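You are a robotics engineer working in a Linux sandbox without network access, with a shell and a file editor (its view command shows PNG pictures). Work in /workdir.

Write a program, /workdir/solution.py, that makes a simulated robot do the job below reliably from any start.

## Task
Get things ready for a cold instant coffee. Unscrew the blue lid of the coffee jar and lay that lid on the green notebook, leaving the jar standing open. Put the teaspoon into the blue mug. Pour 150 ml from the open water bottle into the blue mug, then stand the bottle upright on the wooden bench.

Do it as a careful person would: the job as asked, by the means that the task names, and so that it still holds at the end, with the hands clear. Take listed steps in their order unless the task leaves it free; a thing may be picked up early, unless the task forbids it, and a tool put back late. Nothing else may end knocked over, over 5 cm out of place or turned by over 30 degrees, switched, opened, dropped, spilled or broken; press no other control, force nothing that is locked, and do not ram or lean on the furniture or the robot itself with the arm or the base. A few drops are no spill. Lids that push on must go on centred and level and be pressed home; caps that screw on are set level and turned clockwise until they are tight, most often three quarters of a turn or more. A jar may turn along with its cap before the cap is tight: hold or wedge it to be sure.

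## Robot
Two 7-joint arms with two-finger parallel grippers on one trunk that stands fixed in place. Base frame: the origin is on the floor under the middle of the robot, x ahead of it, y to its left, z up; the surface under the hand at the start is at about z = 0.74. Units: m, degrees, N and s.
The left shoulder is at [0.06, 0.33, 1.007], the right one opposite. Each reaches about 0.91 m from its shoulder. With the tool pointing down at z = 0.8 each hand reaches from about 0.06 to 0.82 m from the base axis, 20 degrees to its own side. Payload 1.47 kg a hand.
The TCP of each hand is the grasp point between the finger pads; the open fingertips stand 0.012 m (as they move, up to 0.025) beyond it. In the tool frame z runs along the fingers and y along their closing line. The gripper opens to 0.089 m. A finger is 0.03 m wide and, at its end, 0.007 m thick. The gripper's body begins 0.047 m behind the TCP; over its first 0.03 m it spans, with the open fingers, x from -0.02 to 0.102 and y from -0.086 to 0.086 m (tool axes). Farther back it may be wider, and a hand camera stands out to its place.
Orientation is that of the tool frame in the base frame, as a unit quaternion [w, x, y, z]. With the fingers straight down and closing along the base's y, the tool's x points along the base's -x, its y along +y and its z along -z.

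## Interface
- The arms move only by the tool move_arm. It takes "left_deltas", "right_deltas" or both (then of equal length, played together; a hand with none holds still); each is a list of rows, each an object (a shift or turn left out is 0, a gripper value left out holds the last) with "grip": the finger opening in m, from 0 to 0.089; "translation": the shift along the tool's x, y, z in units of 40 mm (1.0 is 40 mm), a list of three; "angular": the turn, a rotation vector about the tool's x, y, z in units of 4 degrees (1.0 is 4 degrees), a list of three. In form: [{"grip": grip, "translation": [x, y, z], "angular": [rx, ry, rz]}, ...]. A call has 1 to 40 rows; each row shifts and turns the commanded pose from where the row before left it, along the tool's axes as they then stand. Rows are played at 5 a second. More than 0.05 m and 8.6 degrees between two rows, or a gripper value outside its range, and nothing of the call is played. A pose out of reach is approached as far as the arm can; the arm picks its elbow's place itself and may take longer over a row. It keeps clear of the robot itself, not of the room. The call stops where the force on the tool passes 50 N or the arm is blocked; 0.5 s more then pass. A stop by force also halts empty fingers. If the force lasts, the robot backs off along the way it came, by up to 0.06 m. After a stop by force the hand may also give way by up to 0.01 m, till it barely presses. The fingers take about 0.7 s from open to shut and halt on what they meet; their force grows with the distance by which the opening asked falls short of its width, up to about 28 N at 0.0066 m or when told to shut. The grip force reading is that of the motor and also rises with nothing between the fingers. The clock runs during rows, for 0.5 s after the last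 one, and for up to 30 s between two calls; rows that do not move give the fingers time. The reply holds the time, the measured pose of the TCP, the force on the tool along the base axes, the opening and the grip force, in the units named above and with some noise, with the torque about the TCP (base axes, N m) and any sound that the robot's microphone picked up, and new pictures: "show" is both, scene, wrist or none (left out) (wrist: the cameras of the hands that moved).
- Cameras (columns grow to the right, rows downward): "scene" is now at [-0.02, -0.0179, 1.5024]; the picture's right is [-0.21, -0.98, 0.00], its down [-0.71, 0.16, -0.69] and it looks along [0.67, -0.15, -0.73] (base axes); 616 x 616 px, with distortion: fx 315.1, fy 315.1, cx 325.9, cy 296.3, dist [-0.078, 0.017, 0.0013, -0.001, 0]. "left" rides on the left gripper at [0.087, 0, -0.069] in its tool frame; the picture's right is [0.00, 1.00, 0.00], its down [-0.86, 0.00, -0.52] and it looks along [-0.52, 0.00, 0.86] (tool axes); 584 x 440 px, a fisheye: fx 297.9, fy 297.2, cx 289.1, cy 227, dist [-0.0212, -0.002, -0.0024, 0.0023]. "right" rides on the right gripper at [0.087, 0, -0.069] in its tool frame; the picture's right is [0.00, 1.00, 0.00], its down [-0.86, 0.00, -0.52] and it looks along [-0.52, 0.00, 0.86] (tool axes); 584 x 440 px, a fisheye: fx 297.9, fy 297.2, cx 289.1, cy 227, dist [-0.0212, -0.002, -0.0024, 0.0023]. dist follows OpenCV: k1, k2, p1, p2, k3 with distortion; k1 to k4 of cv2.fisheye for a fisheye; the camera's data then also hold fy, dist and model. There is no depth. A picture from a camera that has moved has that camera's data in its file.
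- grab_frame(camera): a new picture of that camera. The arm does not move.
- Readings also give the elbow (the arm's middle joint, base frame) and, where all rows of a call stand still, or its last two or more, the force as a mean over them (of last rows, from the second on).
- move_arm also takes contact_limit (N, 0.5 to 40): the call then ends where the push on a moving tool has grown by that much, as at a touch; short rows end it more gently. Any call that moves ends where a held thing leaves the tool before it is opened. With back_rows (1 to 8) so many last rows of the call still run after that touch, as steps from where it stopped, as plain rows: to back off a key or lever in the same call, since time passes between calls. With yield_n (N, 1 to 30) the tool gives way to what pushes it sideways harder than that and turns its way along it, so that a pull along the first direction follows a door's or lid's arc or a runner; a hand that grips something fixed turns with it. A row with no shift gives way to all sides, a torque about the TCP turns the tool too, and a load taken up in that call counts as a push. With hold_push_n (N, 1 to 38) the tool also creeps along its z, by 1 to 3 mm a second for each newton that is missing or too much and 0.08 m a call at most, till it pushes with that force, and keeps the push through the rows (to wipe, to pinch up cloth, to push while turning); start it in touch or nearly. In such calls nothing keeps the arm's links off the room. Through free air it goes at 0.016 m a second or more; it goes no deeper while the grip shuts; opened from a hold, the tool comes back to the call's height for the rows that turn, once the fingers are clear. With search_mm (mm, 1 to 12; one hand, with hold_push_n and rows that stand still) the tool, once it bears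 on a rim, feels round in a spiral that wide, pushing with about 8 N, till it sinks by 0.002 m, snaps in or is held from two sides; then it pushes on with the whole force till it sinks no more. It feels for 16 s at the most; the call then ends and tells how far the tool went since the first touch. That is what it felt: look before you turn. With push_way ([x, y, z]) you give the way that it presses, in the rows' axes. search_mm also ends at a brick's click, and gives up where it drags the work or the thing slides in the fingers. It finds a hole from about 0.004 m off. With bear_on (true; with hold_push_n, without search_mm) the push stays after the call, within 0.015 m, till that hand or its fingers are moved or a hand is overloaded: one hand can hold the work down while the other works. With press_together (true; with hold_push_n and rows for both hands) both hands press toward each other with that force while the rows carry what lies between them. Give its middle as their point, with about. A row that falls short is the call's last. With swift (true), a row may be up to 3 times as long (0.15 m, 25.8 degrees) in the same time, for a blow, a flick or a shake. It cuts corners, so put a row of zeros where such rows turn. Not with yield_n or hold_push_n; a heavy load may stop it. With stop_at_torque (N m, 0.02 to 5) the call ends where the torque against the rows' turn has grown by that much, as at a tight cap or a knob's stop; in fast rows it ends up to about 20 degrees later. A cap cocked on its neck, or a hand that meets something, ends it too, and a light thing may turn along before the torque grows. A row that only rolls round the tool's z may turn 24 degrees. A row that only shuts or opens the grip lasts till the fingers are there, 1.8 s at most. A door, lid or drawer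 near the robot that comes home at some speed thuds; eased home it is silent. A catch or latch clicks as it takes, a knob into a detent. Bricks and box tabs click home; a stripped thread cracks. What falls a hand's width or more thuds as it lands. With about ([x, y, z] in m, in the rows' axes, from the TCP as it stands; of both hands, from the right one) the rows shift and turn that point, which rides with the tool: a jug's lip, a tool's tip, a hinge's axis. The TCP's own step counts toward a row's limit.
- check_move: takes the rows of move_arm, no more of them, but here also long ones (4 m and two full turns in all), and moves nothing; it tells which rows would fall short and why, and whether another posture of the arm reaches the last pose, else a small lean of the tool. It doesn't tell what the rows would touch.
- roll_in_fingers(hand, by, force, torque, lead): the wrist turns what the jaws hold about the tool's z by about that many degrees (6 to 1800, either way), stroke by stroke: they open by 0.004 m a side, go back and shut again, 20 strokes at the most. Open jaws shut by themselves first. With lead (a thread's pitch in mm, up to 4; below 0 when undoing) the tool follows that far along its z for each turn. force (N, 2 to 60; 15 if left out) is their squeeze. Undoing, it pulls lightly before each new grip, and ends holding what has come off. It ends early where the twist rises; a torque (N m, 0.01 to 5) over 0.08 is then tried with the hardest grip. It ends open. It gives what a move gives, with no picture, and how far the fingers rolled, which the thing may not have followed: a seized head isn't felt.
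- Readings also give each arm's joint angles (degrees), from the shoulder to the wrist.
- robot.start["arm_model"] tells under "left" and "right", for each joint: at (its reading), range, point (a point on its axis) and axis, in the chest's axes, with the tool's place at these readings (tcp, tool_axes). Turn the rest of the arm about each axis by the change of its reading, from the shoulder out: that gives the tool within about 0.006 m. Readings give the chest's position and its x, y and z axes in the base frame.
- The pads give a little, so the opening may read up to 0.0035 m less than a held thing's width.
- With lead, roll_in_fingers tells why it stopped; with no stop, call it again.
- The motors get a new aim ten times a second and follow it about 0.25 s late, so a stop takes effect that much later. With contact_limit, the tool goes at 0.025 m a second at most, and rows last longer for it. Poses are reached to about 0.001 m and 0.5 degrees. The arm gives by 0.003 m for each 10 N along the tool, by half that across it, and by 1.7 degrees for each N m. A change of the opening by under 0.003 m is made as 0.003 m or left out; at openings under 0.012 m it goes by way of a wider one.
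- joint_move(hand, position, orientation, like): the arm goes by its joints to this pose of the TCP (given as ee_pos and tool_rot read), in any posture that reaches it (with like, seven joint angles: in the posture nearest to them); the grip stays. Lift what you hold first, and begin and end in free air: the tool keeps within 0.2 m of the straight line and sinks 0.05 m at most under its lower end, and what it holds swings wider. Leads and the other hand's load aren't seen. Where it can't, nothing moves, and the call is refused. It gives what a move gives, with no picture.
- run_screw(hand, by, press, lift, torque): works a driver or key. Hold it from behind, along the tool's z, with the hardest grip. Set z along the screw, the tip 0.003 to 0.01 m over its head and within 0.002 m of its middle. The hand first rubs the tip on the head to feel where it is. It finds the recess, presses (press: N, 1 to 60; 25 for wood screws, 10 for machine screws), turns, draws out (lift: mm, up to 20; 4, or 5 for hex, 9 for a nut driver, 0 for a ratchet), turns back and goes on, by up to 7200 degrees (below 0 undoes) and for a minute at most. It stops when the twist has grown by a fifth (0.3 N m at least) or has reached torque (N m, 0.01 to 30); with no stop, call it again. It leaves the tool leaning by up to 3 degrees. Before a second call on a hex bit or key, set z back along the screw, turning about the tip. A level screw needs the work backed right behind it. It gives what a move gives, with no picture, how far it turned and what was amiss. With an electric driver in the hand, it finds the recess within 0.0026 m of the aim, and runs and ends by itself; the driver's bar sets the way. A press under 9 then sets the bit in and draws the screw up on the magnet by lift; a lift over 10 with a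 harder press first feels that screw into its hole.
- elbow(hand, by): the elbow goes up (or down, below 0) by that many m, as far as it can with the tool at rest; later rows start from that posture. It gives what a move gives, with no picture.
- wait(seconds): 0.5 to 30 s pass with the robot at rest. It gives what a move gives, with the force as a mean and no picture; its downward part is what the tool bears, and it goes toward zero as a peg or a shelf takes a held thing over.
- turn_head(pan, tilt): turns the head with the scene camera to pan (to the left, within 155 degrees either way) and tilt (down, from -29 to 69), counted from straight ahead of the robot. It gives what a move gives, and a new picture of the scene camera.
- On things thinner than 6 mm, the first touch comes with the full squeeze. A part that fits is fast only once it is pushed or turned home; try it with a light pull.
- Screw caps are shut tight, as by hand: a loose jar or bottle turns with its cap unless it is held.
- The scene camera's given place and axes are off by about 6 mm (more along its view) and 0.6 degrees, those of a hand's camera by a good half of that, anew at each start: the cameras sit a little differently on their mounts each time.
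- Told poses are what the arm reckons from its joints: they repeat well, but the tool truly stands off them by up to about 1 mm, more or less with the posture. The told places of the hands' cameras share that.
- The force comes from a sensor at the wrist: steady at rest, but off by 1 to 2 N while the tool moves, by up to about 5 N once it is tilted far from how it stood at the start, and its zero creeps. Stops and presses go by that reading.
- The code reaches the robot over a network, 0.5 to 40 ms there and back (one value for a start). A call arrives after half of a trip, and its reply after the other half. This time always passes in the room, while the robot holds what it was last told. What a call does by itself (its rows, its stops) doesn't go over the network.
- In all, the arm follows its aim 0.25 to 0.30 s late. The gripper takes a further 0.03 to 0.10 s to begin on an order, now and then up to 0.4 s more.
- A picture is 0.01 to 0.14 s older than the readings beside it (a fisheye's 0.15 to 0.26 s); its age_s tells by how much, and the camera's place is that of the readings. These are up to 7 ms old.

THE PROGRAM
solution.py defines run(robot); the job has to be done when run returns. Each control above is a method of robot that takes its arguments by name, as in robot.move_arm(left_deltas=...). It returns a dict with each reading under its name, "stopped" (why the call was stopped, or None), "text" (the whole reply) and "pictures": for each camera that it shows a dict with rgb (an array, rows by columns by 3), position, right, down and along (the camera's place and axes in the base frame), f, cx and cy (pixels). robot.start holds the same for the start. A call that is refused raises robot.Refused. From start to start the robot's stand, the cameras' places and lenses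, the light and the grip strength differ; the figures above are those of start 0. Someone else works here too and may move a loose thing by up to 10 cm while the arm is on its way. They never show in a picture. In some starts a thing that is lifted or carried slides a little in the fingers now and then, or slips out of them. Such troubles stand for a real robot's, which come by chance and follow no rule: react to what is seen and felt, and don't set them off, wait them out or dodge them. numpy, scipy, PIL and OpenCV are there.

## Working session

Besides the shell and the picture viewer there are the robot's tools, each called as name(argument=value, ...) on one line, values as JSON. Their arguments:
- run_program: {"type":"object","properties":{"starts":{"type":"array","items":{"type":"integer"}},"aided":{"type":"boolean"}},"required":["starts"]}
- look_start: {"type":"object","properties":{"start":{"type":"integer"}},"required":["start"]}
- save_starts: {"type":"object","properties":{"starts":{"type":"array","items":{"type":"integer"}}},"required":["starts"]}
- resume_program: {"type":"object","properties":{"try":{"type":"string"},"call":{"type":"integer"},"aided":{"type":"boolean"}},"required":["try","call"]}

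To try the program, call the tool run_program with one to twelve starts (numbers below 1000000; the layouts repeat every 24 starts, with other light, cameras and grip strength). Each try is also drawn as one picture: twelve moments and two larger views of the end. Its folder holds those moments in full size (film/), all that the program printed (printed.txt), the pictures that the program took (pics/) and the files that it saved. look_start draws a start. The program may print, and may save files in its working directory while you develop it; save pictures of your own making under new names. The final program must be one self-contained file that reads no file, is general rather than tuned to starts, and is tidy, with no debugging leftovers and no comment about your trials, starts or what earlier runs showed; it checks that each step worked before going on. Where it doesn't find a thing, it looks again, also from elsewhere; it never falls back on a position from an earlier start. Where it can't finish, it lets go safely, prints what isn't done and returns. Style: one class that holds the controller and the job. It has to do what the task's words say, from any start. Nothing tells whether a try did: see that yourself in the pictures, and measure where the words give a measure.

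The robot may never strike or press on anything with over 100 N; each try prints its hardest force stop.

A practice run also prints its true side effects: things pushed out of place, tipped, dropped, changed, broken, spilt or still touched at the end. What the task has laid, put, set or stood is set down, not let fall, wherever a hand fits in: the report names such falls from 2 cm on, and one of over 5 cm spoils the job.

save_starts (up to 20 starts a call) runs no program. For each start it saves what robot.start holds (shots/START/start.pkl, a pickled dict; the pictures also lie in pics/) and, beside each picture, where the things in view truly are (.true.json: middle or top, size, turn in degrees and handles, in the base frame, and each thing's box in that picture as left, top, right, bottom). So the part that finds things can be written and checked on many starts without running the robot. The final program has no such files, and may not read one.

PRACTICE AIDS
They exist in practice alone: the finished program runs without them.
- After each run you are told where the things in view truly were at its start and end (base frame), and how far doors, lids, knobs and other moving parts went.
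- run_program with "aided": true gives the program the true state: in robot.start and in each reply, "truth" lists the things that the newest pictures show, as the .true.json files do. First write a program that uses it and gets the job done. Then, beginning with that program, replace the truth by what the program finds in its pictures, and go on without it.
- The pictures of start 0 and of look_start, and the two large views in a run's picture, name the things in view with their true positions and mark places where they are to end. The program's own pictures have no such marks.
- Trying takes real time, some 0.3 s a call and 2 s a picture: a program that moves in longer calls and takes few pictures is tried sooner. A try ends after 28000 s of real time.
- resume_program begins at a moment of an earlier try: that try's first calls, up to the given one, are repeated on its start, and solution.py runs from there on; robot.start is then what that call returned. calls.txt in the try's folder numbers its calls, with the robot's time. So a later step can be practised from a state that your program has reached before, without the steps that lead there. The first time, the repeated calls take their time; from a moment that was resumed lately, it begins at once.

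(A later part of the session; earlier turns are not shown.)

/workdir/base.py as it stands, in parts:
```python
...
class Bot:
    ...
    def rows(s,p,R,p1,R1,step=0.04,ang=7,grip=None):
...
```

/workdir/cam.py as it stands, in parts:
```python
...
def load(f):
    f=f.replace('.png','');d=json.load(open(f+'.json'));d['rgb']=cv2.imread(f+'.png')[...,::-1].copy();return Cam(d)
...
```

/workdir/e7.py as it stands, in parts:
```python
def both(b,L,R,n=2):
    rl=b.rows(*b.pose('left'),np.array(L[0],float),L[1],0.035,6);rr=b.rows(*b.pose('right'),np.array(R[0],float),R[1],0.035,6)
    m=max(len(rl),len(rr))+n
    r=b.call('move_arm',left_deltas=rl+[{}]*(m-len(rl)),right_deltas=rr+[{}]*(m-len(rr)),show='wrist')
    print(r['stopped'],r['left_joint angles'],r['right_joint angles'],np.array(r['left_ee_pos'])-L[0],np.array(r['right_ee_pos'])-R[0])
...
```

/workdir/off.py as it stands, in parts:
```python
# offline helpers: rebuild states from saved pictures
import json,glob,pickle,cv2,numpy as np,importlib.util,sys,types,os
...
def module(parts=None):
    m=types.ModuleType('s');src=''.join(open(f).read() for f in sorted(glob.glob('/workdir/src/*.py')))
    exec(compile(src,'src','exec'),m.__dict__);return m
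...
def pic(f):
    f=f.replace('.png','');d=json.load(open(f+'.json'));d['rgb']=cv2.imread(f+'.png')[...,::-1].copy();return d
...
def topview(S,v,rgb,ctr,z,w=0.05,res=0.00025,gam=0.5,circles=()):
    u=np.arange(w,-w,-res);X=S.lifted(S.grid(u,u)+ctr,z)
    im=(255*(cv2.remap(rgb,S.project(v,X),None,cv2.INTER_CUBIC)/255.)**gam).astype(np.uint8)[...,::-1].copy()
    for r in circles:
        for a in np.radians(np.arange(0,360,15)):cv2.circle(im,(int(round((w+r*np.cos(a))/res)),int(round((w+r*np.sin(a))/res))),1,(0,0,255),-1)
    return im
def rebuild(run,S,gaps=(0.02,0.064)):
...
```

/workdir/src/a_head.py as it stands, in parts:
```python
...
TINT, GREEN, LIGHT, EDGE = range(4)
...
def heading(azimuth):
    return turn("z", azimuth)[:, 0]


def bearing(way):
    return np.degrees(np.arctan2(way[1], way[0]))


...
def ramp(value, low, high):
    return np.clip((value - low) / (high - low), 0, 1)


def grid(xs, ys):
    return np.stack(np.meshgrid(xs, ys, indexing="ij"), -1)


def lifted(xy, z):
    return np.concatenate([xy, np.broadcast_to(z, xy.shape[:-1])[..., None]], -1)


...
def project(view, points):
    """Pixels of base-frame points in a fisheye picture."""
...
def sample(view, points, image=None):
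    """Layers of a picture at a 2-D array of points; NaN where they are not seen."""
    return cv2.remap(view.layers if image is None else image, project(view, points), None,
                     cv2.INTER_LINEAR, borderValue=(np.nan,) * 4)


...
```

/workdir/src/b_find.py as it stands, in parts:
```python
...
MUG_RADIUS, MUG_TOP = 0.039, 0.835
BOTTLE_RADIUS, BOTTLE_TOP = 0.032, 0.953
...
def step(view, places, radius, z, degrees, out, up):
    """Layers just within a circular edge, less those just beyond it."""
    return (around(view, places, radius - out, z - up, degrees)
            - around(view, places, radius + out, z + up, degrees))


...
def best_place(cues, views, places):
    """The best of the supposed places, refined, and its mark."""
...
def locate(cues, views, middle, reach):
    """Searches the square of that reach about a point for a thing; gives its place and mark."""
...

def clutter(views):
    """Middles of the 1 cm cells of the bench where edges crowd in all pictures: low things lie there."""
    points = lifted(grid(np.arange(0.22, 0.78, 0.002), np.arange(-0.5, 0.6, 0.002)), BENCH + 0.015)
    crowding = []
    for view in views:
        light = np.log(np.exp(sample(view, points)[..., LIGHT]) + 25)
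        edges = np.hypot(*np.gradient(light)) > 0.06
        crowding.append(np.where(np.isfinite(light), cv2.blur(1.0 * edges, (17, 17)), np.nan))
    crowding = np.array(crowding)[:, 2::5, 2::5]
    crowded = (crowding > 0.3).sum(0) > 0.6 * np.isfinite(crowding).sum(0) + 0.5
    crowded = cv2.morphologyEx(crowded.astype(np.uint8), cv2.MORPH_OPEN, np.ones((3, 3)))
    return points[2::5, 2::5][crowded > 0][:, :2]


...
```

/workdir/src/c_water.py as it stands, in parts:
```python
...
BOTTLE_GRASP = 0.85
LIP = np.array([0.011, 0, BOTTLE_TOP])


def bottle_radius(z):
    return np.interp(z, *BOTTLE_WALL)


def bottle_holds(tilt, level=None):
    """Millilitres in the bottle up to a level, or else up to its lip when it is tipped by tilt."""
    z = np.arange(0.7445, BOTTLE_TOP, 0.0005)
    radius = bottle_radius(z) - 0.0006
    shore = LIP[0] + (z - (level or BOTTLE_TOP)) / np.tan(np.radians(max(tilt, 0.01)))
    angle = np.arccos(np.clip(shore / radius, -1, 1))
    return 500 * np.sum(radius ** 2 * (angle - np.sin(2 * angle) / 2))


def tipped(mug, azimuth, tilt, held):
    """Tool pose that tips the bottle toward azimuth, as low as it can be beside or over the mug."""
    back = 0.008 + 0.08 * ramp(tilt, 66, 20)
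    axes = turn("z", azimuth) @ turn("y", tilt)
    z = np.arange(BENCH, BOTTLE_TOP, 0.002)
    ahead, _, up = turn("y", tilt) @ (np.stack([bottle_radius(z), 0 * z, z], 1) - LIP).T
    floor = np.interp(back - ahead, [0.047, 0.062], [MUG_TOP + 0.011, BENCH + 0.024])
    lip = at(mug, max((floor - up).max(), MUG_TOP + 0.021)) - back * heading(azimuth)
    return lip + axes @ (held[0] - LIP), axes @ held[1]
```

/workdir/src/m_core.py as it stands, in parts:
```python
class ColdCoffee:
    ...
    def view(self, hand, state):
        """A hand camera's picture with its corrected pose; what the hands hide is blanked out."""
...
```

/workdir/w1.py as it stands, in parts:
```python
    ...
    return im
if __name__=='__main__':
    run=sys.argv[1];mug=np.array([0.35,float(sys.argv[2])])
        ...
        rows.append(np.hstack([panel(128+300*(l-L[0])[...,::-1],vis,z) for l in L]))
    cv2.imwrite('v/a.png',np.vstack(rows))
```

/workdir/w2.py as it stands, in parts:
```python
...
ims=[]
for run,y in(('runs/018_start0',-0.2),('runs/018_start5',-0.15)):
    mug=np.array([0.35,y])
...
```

View /workdir/v/a.png

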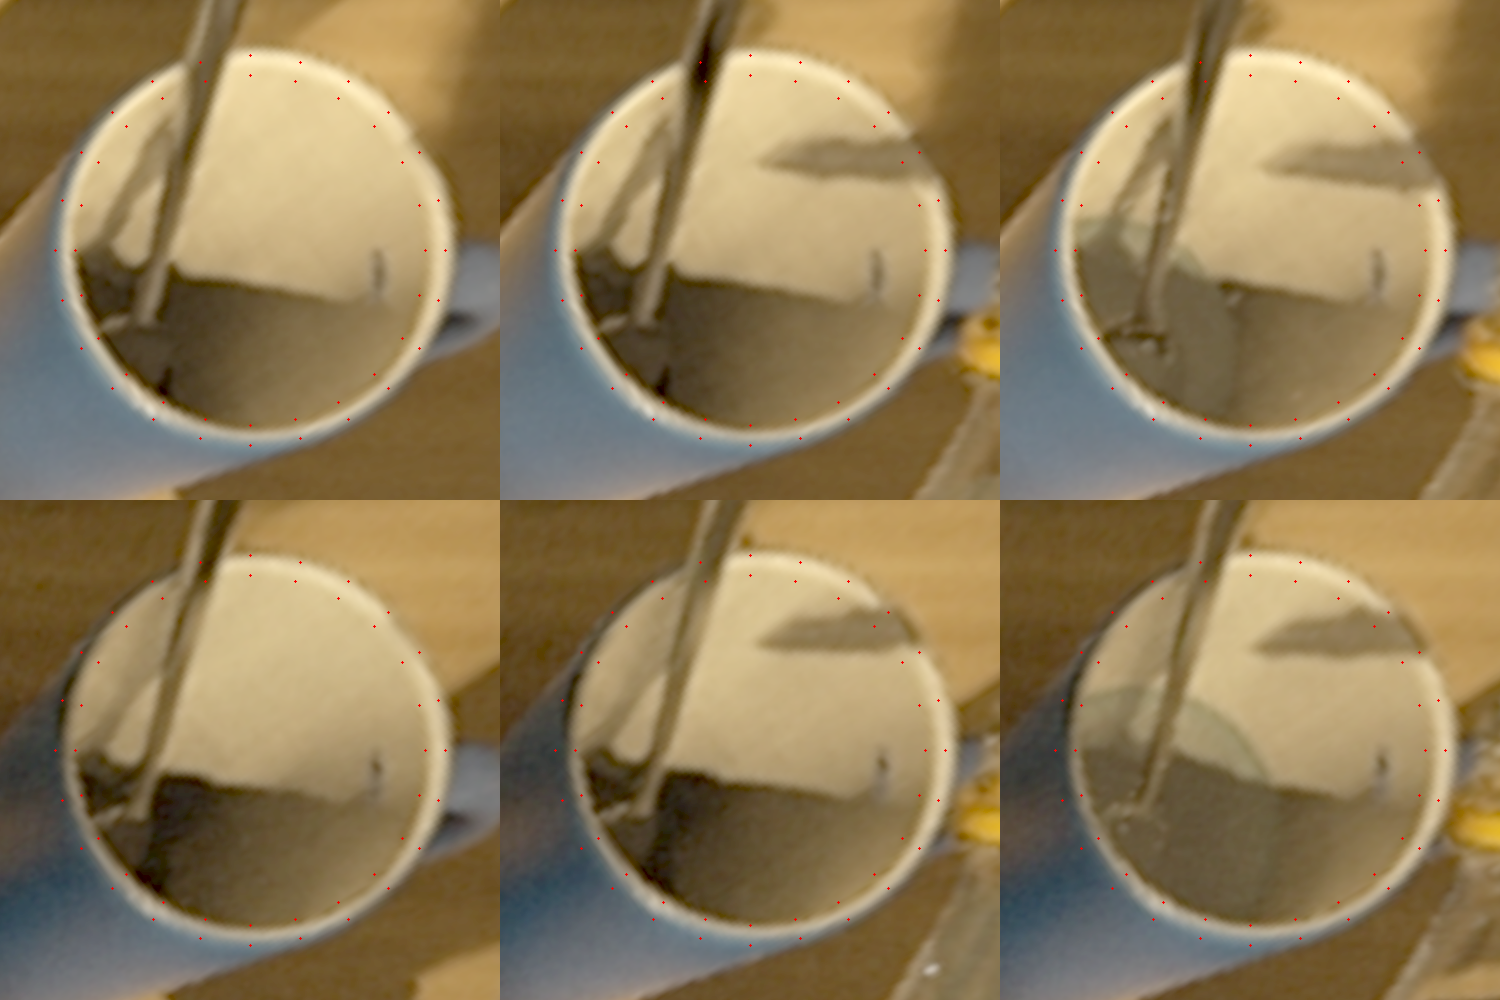

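```bash
cd /workdir; cat > w3.py <<'E'
from off import *
import matplotlib;matplotlib.use('Agg');import matplotlib.pyplot as plt
S=module();globals().update({k:v for k,v in vars(S).items() if k[0]!='_'})
def rim_cues(view,places,width):
    edge=step(view,places,0.0385,MUG_TOP,np.arange(0,360,6),0.6*width,0)
    return [np.tanh(edge[...,LIGHT]/0.5)]
def rimfit(v,p):
    return best_place(rim_cues,[v],p+0.001*grid(np.arange(-4,5),np.arange(-4,5)).reshape(-1,2))
def inner(v,mug):
    z=np.arange(0.752,0.83,0.0005)
    a=np.radians(bearing(mug-v.place[:2])+np.arange(-60,61,2))
    r=np.interp(z,[0.749,MUG_TOP],[0.0335,0.035])[:,None,None]
    X=lifted(mug+r*np.stack([np.cos(a),np.sin(a)],-1),z[:,None])
    P=X+((MUG_TOP-z)/(v.place[2]-z))[:,None,None]*(v.place-X)
    L=sample(v,X);L[np.linalg.norm(P[...,:2]-mug,axis=-1)>0.034]=np.nan
    return z,L
if __name__=='__main__':
  fig,ax=plt.subplots(2,4,figsize=(18,9));ims=[]
  for i,(run,y) in enumerate((('018_start0',-0.2),('018_start5',-0.15))):
    mug=np.array([0.35,y]);mount,gains,both=pickle.load(open(f'v/{run}.pkl','rb'))
    c=S.ColdCoffee(types.SimpleNamespace(start=both[0]));c.mount=mount;c.gains=gains
    vs=[c.view('left',s) for s in both[1:6]]
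    for v in vs:print(rimfit(v,mug)[0]-mug,rimfit(v,mug)[1])
    p=rimfit(vs[0],mug)[0];ims.append(topview(S,vs[0],both[1]['pictures']['left']['rgb'],p,0.835,w=0.05,res=0.0002,circles=(0.035,0.0385)))
    z,L0=inner(vs[0],p)
    for v in vs[1:]:
        D=inner(v,p)[1]-L0
        ax[i,0].plot(z,np.nanmedian(D[...,0],1));ax[i,1].plot(z,np.nanmedian(D[...,1],1));ax[i,2].plot(z,np.nanmedian(np.abs(D[...,2]),1))
        st=D[:-6]-D[6:]
        ax[i,3].plot(z[3:-3],np.nanmean(np.tanh(st[...,0]/0.1)+np.tanh(st[...,1]/0.05),1))
  plt.tight_layout();plt.savefig('v/b.png',dpi=70);cv2.imwrite('v/a.png',np.hstack(ims))
E
python3 w3.py
```

```text
Traceback (most recent call last):
  File "/workdir/w3.py", line 2, in <module>
    import matplotlib;matplotlib.use('Agg');import matplotlib.pyplot as plt
    ^^^^^^^^^^^^^^^^^
ModuleNotFoundError: No module named 'matplotlib'
```

```bash
cd /workdir; cat >> off.py <<'E'
def plot(curves,w=420,h=300,title='',yl=None,marks=()):
    im=np.full((h,w,3),255,np.uint8);x0=min(c[0].min() for c in curves);x1=max(c[0].max() for c in curves)
    y0,y1=yl or (min(np.nanmin(c[1]) for c in curves),max(np.nanmax(c[1]) for c in curves))
    f=lambda x,y:np.stack([(x-x0)/(x1-x0)*(w-1),(y1-y)/(y1-y0)*(h-20)+10],-1)
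    for x in np.arange(np.ceil(x0*100)/100,x1,0.01):
        p=int(f(x,0)[0]);cv2.line(im,(p,0),(p,h),(220,220,220));cv2.putText(im,'%.2f'%x,(p-12,h-2),0,0.33,(0,0,0))
    cv2.line(im,(0,int(f(x0,0)[1])),(w,int(f(x0,0)[1])),(180,180,180))
    for k,(x,y) in enumerate(curves):
        ok=np.isfinite(y);cv2.polylines(im,[(f(x[ok],y[ok])*8).astype(np.int32)],False,[(255,0,0),(0,150,0),(0,0,255),(0,0,0),(200,0,200),(0,160,200)][k%6],1,cv2.LINE_AA,3)
    cv2.putText(im,'%s %.2f..%.2f'%(title,y0,y1),(4,12),0,0.4,(0,0,0));cv2.rectangle(im,(0,0),(w-1,h-1),(0,0,0));return im
E
python3 - <<'E'
s=open('/workdir/w3.py').read()
s=s.replace("import matplotlib;matplotlib.use('Agg');import matplotlib.pyplot as plt\n","")
s=s.replace("fig,ax=plt.subplots(2,4,figsize=(18,9));ims=[]","ims=[];rows=[]")
s=s.replace("    z,L0=inner(vs[0],p)\n","    z,L0=inner(vs[0],p);C=[[],[],[],[]]\n")
s=s.replace("ax[i,0].plot(z,np.nanmedian(D[...,0],1));ax[i,1].plot(z,np.nanmedian(D[...,1],1));ax[i,2].plot(z,np.nanmedian(np.abs(D[...,2]),1))","C[0].append((z,np.nanmedian(D[...,0],1)));C[1].append((z,np.nanmedian(D[...,1],1)));C[2].append((z,np.nanmedian(np.abs(D[...,2]),1)))")
s=s.replace("ax[i,3].plot(z[3:-3],np.nanmean(np.tanh(st[...,0]/0.1)+np.tanh(st[...,1]/0.05),1))","C[3].append((z[3:-3],np.nanmean(np.tanh(st[...,0]/0.1)+np.tanh(st[...,1]/0.05),1)))\n    rows.append(np.hstack([ims[-1][::2,::2][:250].repeat(1,0)]+[plot(c,h=250,w=370) for c in C]))")
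s=s.replace("plt.tight_layout();plt.savefig('v/b.png',dpi=70);cv2.imwrite('v/a.png',np.hstack(ims))","cv2.imwrite('v/a.png',np.vstack(rows))")
open('/workdir/w3.py','w').write(s)
E
python3 w3.py 2>&1 | grep -v Warn
```

```text
[-0.0008 -0.001 ] 0.6565674463907878
[-0.0008 -0.001 ] 0.6597460428873698
[-0.0007 -0.001 ] 0.6536885579427083
[-0.0007 -0.0011] 0.6521467208862305
[-0.0007 -0.0011] 0.6554152806599934
[-0.0006 -0.0007] 0.7530229568481446
[-0.0005 -0.0007] 0.7527985254923503
[-0.0006 -0.0006] 0.7550380071004231
[-0.0006 -0.0007] 0.7510894775390625
[-0.0006 -0.0007] 0.7518433252970378
```

View /workdir/v/a.png

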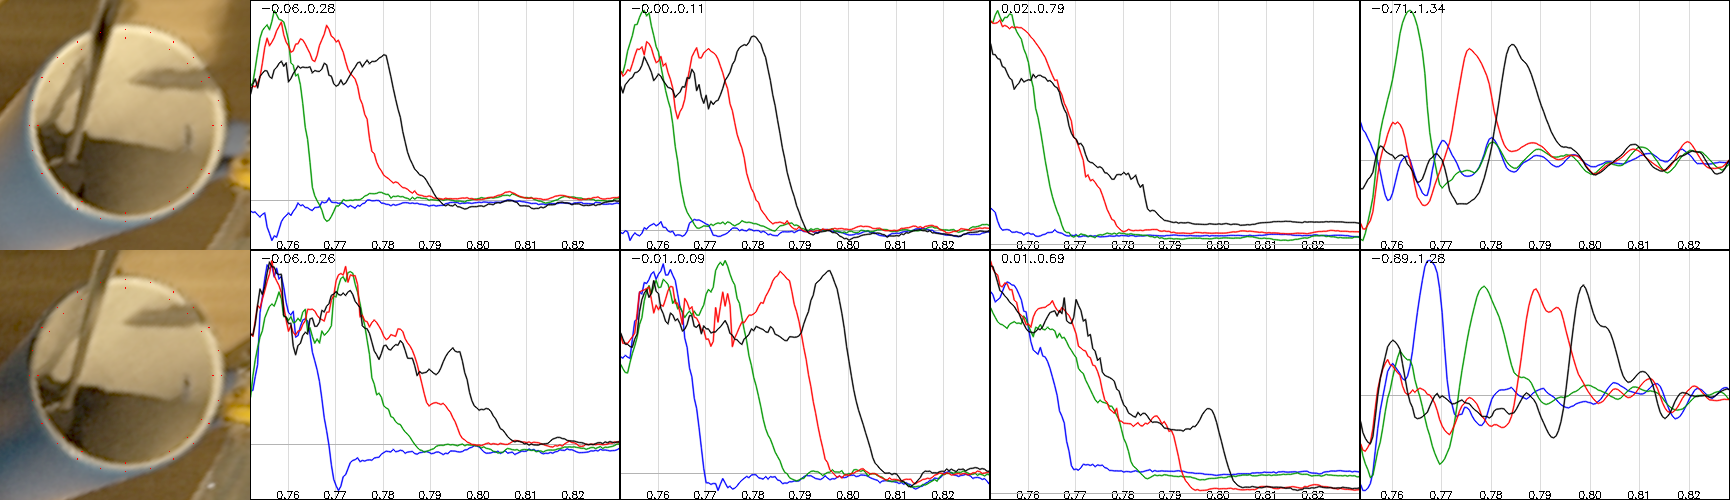

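```bash
cd /workdir; python3 - <<'E'
import re
def sub(f,a,b):
    s=open(f).read();assert a in s,(f,a);open(f,'w').write(s.replace(a,b))
sub('src/b_find.py','''def clutter(views):''','''def stem_azimuth(views, mug):
    """Where the handle of a spoon leans over the mug's rim, and its mark: it shows as a streak."""
    leans = np.array(list(itertools.product(range(-180, 180, 3), (0.45, 0.65), (-0.25, 0, 0.25))))
    rise = np.linspace(-0.024, 0.026, 14)
    spoke = (0.0355 + (leans[:, 1:2] + 1j * leans[:, 2:]) * rise) * np.exp(1j * np.radians(leans[:, :1]))
    points = lifted(mug + np.stack([spoke.real, spoke.imag], -1), MUG_TOP + rise)
    streaks = []
    for view in views:
        aside = np.cross(points - view.place, points[:, -1:] - points[:, :1])
        aside /= np.linalg.norm(aside, axis=-1, keepdims=True)
        edges = [sample(view, points + by * aside)[..., EDGE] for by in (-0.002, 0.002, -0.008, 0.008)]
        streaks.append((edges[0] + edges[1] - edges[2] - edges[3]) / 2)
    streaks = np.hstack(streaks)
    marks = np.nansum(streaks, 1) / np.maximum(np.isfinite(streaks).sum(1), 0.7 * streaks.shape[1])
    return leans[marks.argmax(), 0], marks.max()


def clutter(views):''')
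s=open('src/c_water.py').read()
a=s.index('def bottle_holds');b=s.index('def tipped')
s=s[:a]+s[b:]+'''

def rim_cues(view, places, width):
    return [np.tanh(step(view, places, 0.0385, MUG_TOP, np.arange(0, 360, 6), 0.6 * width, 0)[..., LIGHT] / 0.5)]


def inner_wall(view, mug):
    """Layers on the far inner wall of the mug, one row for each of LEVELS."""
    mug = locate(rim_cues, [view], mug, 0.005)[0]
    spokes = np.array([heading(bearing(mug - view.place[:2]) + angle)[:2] for angle in range(-60, 61, 2)])
    radius = np.interp(LEVELS, [MUG_FLOOR, MUG_TOP], [0.0335, 0.035])
    points = lifted(mug + radius[:, None, None] * spokes, LEVELS[:, None])
    in_mouth = points + ((MUG_TOP - LEVELS) / (view.place[2] - LEVELS))[:, None, None] * (view.place - points)
    layers = sample(view, points)
    layers[np.linalg.norm(in_mouth[..., :2] - mug, axis=-1) > 0.034] = np.nan
    return layers


def water_line(before, after, low, high):
    """Height between low and high up to which new water has made the mug's wall greyer, or None."""
    change = after - before
    change -= np.nanmedian(change[LEVELS > 0.815], (0, 1))
    change[..., LIGHT] = np.abs(change[..., LIGHT])
    fall = np.tanh((np.roll(change, 4, 0) - np.roll(change, -4, 0))[..., :3] / [0.2, 0.06, 0.12]).mean(-1)
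    marks = np.nansum(fall, 1) / np.maximum(np.isfinite(fall).sum(1), 20)
    marks[(LEVELS < max(low, LEVELS[4])) | (LEVELS > high)] = 0
    if marks.max() < 0.25:
        return None
    peak = np.abs(LEVELS - LEVELS[marks.argmax()]) < 0.004
    return np.average(LEVELS, weights=peak * ramp(marks / marks.max(), 0.6, 1))
'''
s=s.replace('''LIP = np.array([0.011, 0, BOTTLE_TOP])
''','''LIP = np.array([0.011, 0, BOTTLE_TOP])
MUG_FLOOR, MUG_ML_PER_M = 0.749, 3630
LEVELS = np.arange(0.754, 0.828, 0.0005)
WANTED_ML = 150
# The bottle pours until its water has sunk to the lip, so each further degree lets out a limited amount.
# Nothing runs out at the resting tilt, and even a full bottle gives less than is wanted at the first one.
RESTING_TILT, FIRST_TILT, LAST_TILT = 60, 79, 95
USUAL_ML_PER_DEGREE, MOST_ML_PER_DEGREE = 20, 28
''')
open('src/c_water.py','w').write(s)
E
cat > w4.py <<'E'
from off import *
S=module()
for i,(run,y) in enumerate((('018_start0',-0.2),('018_start5',-0.15))):
    mug=np.array([0.35,y]);mount,gains,both=pickle.load(open(f'v/{run}.pkl','rb'))
    c=S.ColdCoffee(types.SimpleNamespace(start=both[0]));c.mount=mount;c.gains=gains
    W=[S.inner_wall(c.view('left',s),mug) for s in both[1:6]]
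    print([S.water_line(W[0],w,0.75,0.81) for w in W[1:]],[S.water_line(a,w,0.75,0.81) for a,w in zip(W[1:],W[2:])])
for run,y in(('018_start0',-0.2),('018_start5',-0.15),('018_start1',-0.1)):
    mug=np.array([0.35,y]);c,sts=rebuild('runs/'+run,S);out=[]
    for s in sts:
        for h in s['pictures']:
            v=c.view(h,s);p,m=S.best_place(S.mug_cues,[v],mug[None])
            if m>0.5:a,k=S.stem_azimuth([v],p);out.append('%d%s:%d/%.2f'%(s['n'],h[0],a,k))
    print(' '.join(out))
E
python3 w4.py; grep -A8 notebook shots/0/pics/*right*.true.json | head -30
```

```text
[None, np.float64(0.7630193217384865), np.float64(0.7761845296627156), np.float64(0.7850933720841619)] [np.float64(0.7632857905667809), np.float64(0.7761036587105333), np.float64(0.7851201357534275)]
[np.float64(0.7672592392771036), np.float64(0.779556453383407), np.float64(0.7908986250043948), np.float64(0.8005709224542491)] [np.float64(0.7792821960646953), np.float64(0.7909850017766451), np.float64(0.8006621251943243)]
0l:138/0.38 0r:-87/0.30 2r:-81/0.42 5r:6/0.25 5l:117/0.36 7l:114/0.31 7r:-87/0.27 48l:69/0.28 54l:117/0.33 82l:72/0.28 94r:138/0.42 94l:54/0.28 100l:33/0.11 109r:90/0.39 115r:117/0.41 115l:120/0.25 121l:69/0.21 131l:114/0.23 131r:171/0.57 159l:30/0.14 197l:-138/0.94 197r:-120/0.37 199r:-69/0.42 199l:-159/0.73 201r:-72/0.54 201l:150/0.40 203l:78/0.25 206l:-102/0.35 210r:-63/0.41 210l:-153/0.68 225l:21/0.34 227l:21/0.35 230l:21/0.34 232l:21/0.34 234l:21/0.34 245l:144/0.72 249l:144/0.65 251r:-135/0.50 251l:144/0.69 253l:144/0.67 253r:-117/0.36 260r:-96/0.37 260l:144/0.56 266l:120/0.74 266r:-120/0.34 273r:-126/0.36 273l:117/0.75 280r:78/0.37 280l:96/0.73 283r:-141/0.47 283l:96/0.75 285l:96/0.74
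0l:69/0.35 0r:-72/0.28 2l:39/0.50 2r:129/0.24 5r:-30/0.39 5l:126/0.36 7l:57/0.36 7r:-45/0.53 44l:-141/0.91 44r:-147/0.42 46r:-72/0.46 46l:-159/0.83 49r:-72/0.47 49l:153/0.39 51l:-96/0.25 55l:-96/0.31 59l:-150/0.67 59r:21/0.46 78l:21/0.22 80l:21/0.32 82l:24/0.26 85l:24/0.25 87l:24/0.32 99l:15/0.53 103l:150/0.58 105r:-126/0.54 105l:174/0.53 107r:-99/0.56 107l:150/0.57 115r:-120/0.40 115l:159/0.66 122l:126/0.89 122r:-114/0.45 129r:-108/0.42 129l:126/0.91 136r:-120/0.39 136l:126/0.88 139r:-114/0.58 139l:126/0.88 141l:126/0.86
0l:174/0.20 0r:-57/0.27 2l:33/0.34 2r:174/0.31 5r:-33/0.41 5l:24/0.30 7l:27/0.33 7r:-39/0.38 55l:117/0.23 127r:-114/0.44 129r:-132/0.41 131l:18/0.40 131r:-66/0.32 133l:6/0.28 133r:-69/0.38 141r:-54/0.41 144r:-123/0.53 157r:-123/0.30 160r:-111/0.36 162l:21/0.44 162r:-111/0.43 164l:-177/0.28 164r:-66/0.33 172r:-42/0.43 175r:-126/0.51 188r:-108/0.35 190r:-60/0.48 192r:-132/0.36 192l:18/0.44 194l:-174/0.31 194r:-69/0.34 202r:-60/0.36 206r:-126/0.54 218r:-138/0.44 221r:-87/0.39 223r:-126/0.42 223l:18/0.37 225r:-72/0.37 225l:72/0.24
{"time_s": 0.0, "things": [{"name": "coffee jar", "centre": [0.34, -0.03, 0.821], "size": [0.08, 0.08, 0.163], "yaw": -90.0, "tilt": 0, "foot_top_z": [0.74, 0.903], "box": [366, 102, 449, 182]}, {"name": "teaspoon", "centre": [0.33, 0.15, 0.747], "size": [0.14, 0.029, 0.014], "yaw": -90.0, "tilt": 0, "foot_top_z": [0.74, 0.754], "handles": [[0.33, 0.169, 0.747]], "box": [454, 123, 513, 149]}, {"name": "mug", "centre": [0.35, -0.218, 0.787], "size": [0.116, 0.078, 0.095], "yaw": -90.0, "tilt": 0, "foot_top_z": [0.74, 0.835], "handles": [[0.35, -0.272, 0.795]], "box": [219, 108, 311, 181]}, {"name": "water bottle", "centre": [0.54, -0.05, 0.846], "size": [0.064, 0.064, 0.213], "yaw": -90.0, "tilt": 0, "foot_top_z": [0.74, 0.953], "box":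 [345, 224, 406, 333]}, {"name": "work bench", "top": [0.735, 0.17, 0.74], "size": [1.54, 0.59], "yaw": -90.0, "box": [33, 67, 609, 341]}, {"name": "lid", "centre": [0.34, -0.03, 0.893], "size": [0.066, 0.065, 0.026], "yaw": -90.0, "tilt": 0, "foot_top_z": [0.88, 0.906], "box": [400, 127, 466, 195]}, {"name": "half-built keyboard", "centre": [0.525, 0.24, 0.75], "size": [0.32, 0.111, 0.02], "yaw": -87.0, "tilt": 0, "foot_top_z": [0.74, 0.76], "box": [425, 201, 550, 264]}, {"name": "letter keycap", "centre": [0.521, 0.311, 0.768], "size": [0.017, 0.017, 0.01], "yaw": -90.0, "tilt": 0, "foot_top_z": [0.763, 0.773], "box": [518, 231, 526, 239]}, {"name": "letter keycap", "centre": [0.52, 0.33, 0.768], "size": [0.017, 0.017, 0.01], "yaw": -90.0, "tilt": 0, "foot_top_z": [0.763, 0.773], "box": [525, 231, 531, 239]}, {"name": "letter keycap", "centre": [0.54, 0.317, 0.768], "size": [0.017, 0.017, 0.01], "yaw": -90.0, "tilt": 0, "foot_top_z": [0.763, 0.773], "box": [516, 239, 525, 247]}, {"name": "letter keycap", "centre": [0.519, 0.349, 0.768], "size": [0.017, 0.017, 0.01], "yaw": -90.0, "tilt": 0, "foot_top_z": [0.763, 0.773], "box": [530, 230, 537, 239]}, {"name": "letter keycap", "centre": [0.539, 0.336, 0.768], "size": [0.017, 0.017, 0.01], "yaw": -90.0, "tilt": 0, "foot_top_z": [0.763, 0.773], "box": [524, 238, 530, 246]}, {"name": "letter keycap", "centre": [0.538, 0.355, 0.768], "size": [0.017, 0.017, 0.01], "yaw": -90.0, "tilt": 0, "foot_top_z": [0.763, 0.773], "box": [529, 238, 535, 246]}, {"name": "red key switch", "centre": [0.642, 0.185, 0.749], "size": [0.016, 0.016, 0.011], "yaw": -96.0, "tilt": 0, "foot_top_z": [0.744, 0.755], "box": [454, 274, 463, 283]}, {"name": "red key switch", "centre": [0.648, 0.153, 0.749], "size": [0.016, 0.016, 0.011], "yaw": -85.0, "tilt":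 0, "foot_top_z": [0.744, 0.755], "box": [442, 277, 450, 286]}, {"name": "notebook", "centre": [0.58, -0.23, 0.747], "size": [0.155, 0.21, 0.013], "yaw": -90.0, "tilt": 0, "foot_top_z": [0.74, 0.754], "box": [216, 207, 309, 302]}]}
```

```bash
cd /workdir; cat > w5.py <<'E'
from off import *
S=module();rows=[]
for run,y,ns in(('018_start0',-0.2,['206r','210r','225l','249l','0r']),('018_start5',-0.15,['55r','59r','78l','99l','0r']),('018_start1',-0.1,['137r','141r','144r','127r','0r'])):
    mug=np.array([0.35,y,0.83]);row=[]
    for n in ns:
        f='runs/%s/pics/%03d_%s'%(run,int(n[:-1]),{'l':'left','r':'right'}[n[-1]]);d=pic(f)
        v=types.SimpleNamespace(place=np.array(d['position']),axes=np.array([d['right'],d['down'],d['along']]),lens=d['dist'],focal=np.array([d['f'],d['fy']]),centre=np.array([d['cx'],d['cy']]))
        u=S.project(v,mug);im=cv2.getRectSubPix(d['rgb'],(150,150),tuple(map(float,u)))
        row.append(cv2.resize((255*(im/255.)**0.6).astype(np.uint8)[...,::-1],None,fx=2,fy=2,interpolation=cv2.INTER_CUBIC))
    rows.append(np.hstack(row))
cv2.imwrite('v/a.png',np.vstack(rows))
E
python3 w5.py
```

```text
(no output)
```

View /workdir/v/a.png

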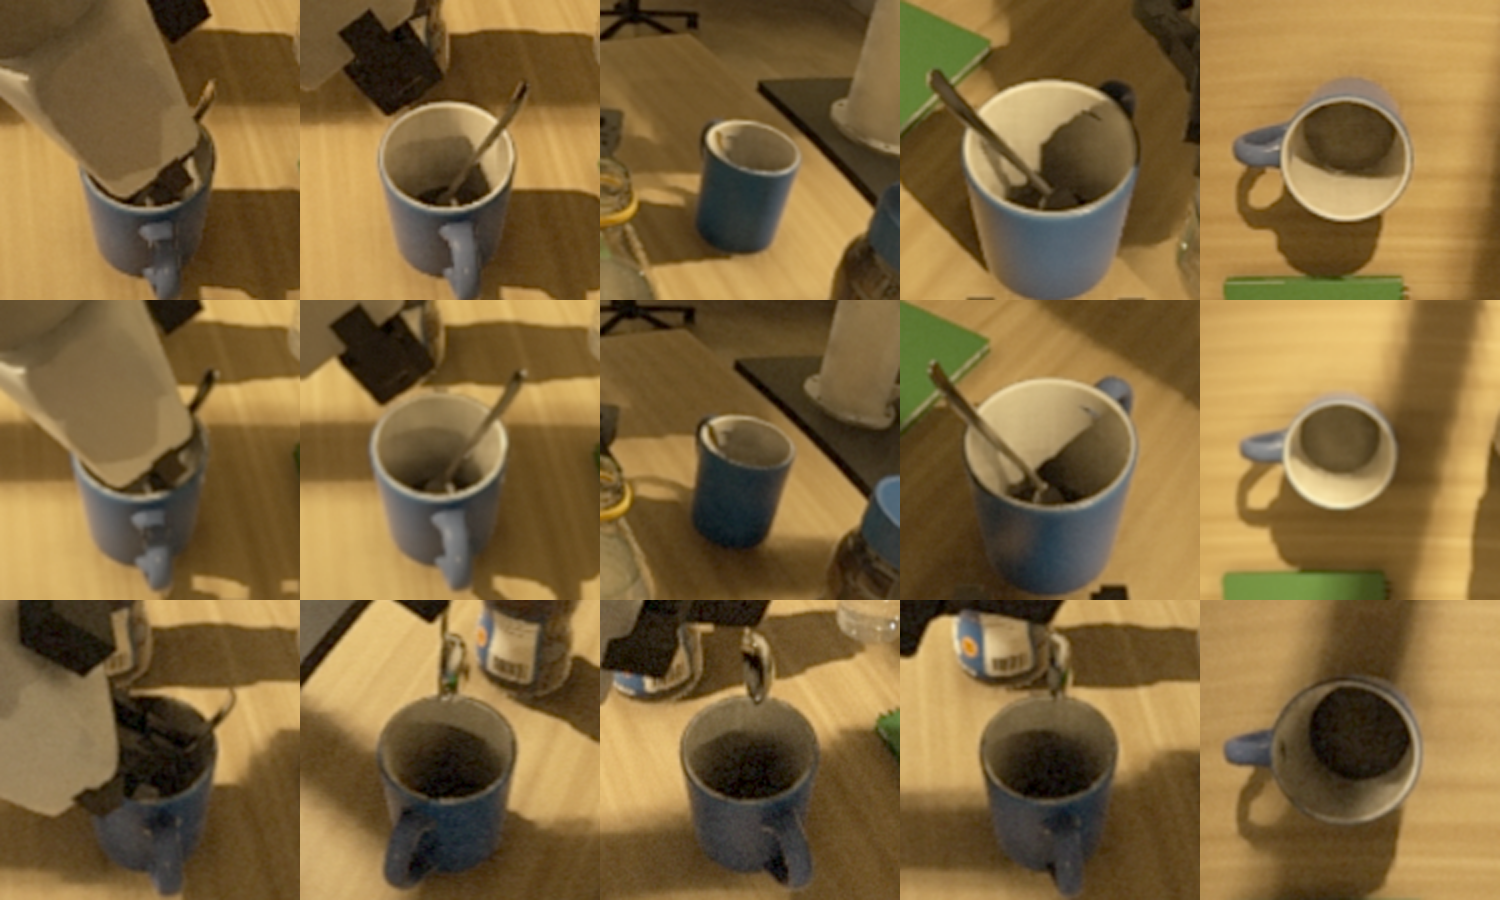

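```bash
cd /workdir; python3 - <<'E'
s=open('src/b_find.py').read()
a=s.index('def stem_azimuth');b=s.index('def clutter')
s=s[:a]+'''def stem_azimuth(view, mug, about):
    """Where a spoon's handle leans over the mug's rim, and its mark: it shows as a thin streak."""
    leans = np.array(list(itertools.product(about + np.arange(-36, 37, 1.5), (0.45, 0.55, 0.65), (-0.25, 0, 0.25))))
    rise = np.linspace(-0.016, 0.028, 16)
    spoke = (0.0355 + (leans[:, 1:2] + 1j * leans[:, 2:]) * rise) * np.exp(1j * np.radians(leans[:, :1]))
    points = lifted(mug + np.stack([spoke.real, spoke.imag], -1), MUG_TOP + rise)
    aside = np.cross(points - view.place, points[:, -1:] - points[:, :1])
    aside *= 0.005 / np.linalg.norm(aside, axis=-1, keepdims=True)
    left, middle, right = (sample(view, points + side * aside)[..., LIGHT] for side in (-1, 0, 1))
    darker = np.minimum(left, right) - middle
    marks = np.nan_to_num(ramp(darker, 0.05, 0.25)).mean(1)
    return leans[marks.argmax(), 0], marks.max()


'''+s[b:]
open('src/b_find.py','w').write(s)
E
cat > w4.py <<'E'
from off import *
S=module()
for run,y in(('018_start0',-0.2),('018_start5',-0.15),('018_start1',-0.1)):
    mug=np.array([0.35,y]);c,sts=rebuild('runs/'+run,S);out=[]
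    for s in sts:
        for h in s['pictures']:
            v=c.view(h,s);p,m=S.best_place(S.mug_cues,[v],mug[None])
            if m>0.5:a,k=S.stem_azimuth(v,p,20);out.append('%d%s:%d/%.2f'%(s['n'],h[0],a,k))
    print(' '.join(out))
E
python3 w4.py
```

```text
0l:21/0.02 0r:30/0.09 2r:27/0.33 5r:21/0.50 5l:56/0.08 7l:-16/0.00 7r:20/0.31 48l:-16/0.00 54l:-16/0.01 82l:-14/0.01 94r:45/0.14 94l:21/0.02 100l:50/0.01 109r:56/0.15 115r:-16/0.00 115l:54/0.01 121l:50/0.15 131l:53/0.03 131r:12/0.07 159l:53/0.03 197l:8/0.37 197r:56/0.18 199r:-16/0.12 199l:-4/0.50 201r:-14/0.26 201l:-8/0.47 203l:18/0.64 206l:18/0.50 210r:18/0.86 210l:23/0.61 225l:11/0.32 227l:11/0.30 230l:8/0.29 232l:8/0.25 234l:11/0.39 245l:15/0.98 249l:15/0.90 251r:-16/0.00 251l:12/0.89 253l:12/0.82 253r:56/0.02 260r:54/0.00 260l:14/0.77 266l:15/0.71 266r:50/0.01 273r:53/0.02 273l:15/0.71 280r:56/0.00 280l:15/0.73 283r:-16/0.00 283l:14/0.75 285l:14/0.91
0l:53/0.08 0r:56/0.01 2l:38/0.38 2r:9/0.12 5r:17/0.46 5l:53/0.11 7l:26/0.01 7r:-2/0.35 44l:8/0.31 44r:24/0.02 46r:-16/0.00 46l:27/0.45 49r:38/0.00 49l:15/0.43 51l:17/0.60 55l:18/0.43 59l:20/0.81 59r:20/0.94 78l:8/0.62 80l:5/0.59 82l:11/0.52 85l:15/0.54 87l:15/0.52 99l:17/1.00 103l:12/1.00 105r:-16/0.00 105l:14/1.00 107r:51/0.01 107l:17/1.00 115r:51/0.01 115l:14/0.99 122l:14/0.98 122r:53/0.02 129r:51/0.02 129l:14/1.00 136r:56/0.06 136l:14/0.97 139r:-16/0.00 139l:15/1.00 141l:12/1.00
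0l:-5/0.03 0r:53/0.14 2l:27/0.33 2r:-10/0.15 5r:2/0.35 5l:56/0.07 7l:51/0.08 7r:-11/0.55 55l:30/0.03 127r:-13/0.11 129r:-1/0.11 131l:17/0.62 131r:2/0.18 133l:-5/0.50 133r:5/0.12 141r:8/0.27 144r:56/0.38 157r:-7/0.12 160r:-14/0.17 162l:-2/0.60 162r:-8/0.17 164l:-7/0.44 164r:-2/0.13 172r:45/0.19 175r:45/0.17 188r:56/0.10 190r:56/0.16 192r:-5/0.11 192l:-4/0.61 194l:-4/0.44 194r:0/0.18 202r:50/0.23 206r:44/0.20 218r:-4/0.13 221r:56/0.16 223r:47/0.08 223l:-5/0.70 225r:6/0.15 225l:2/0.36
```

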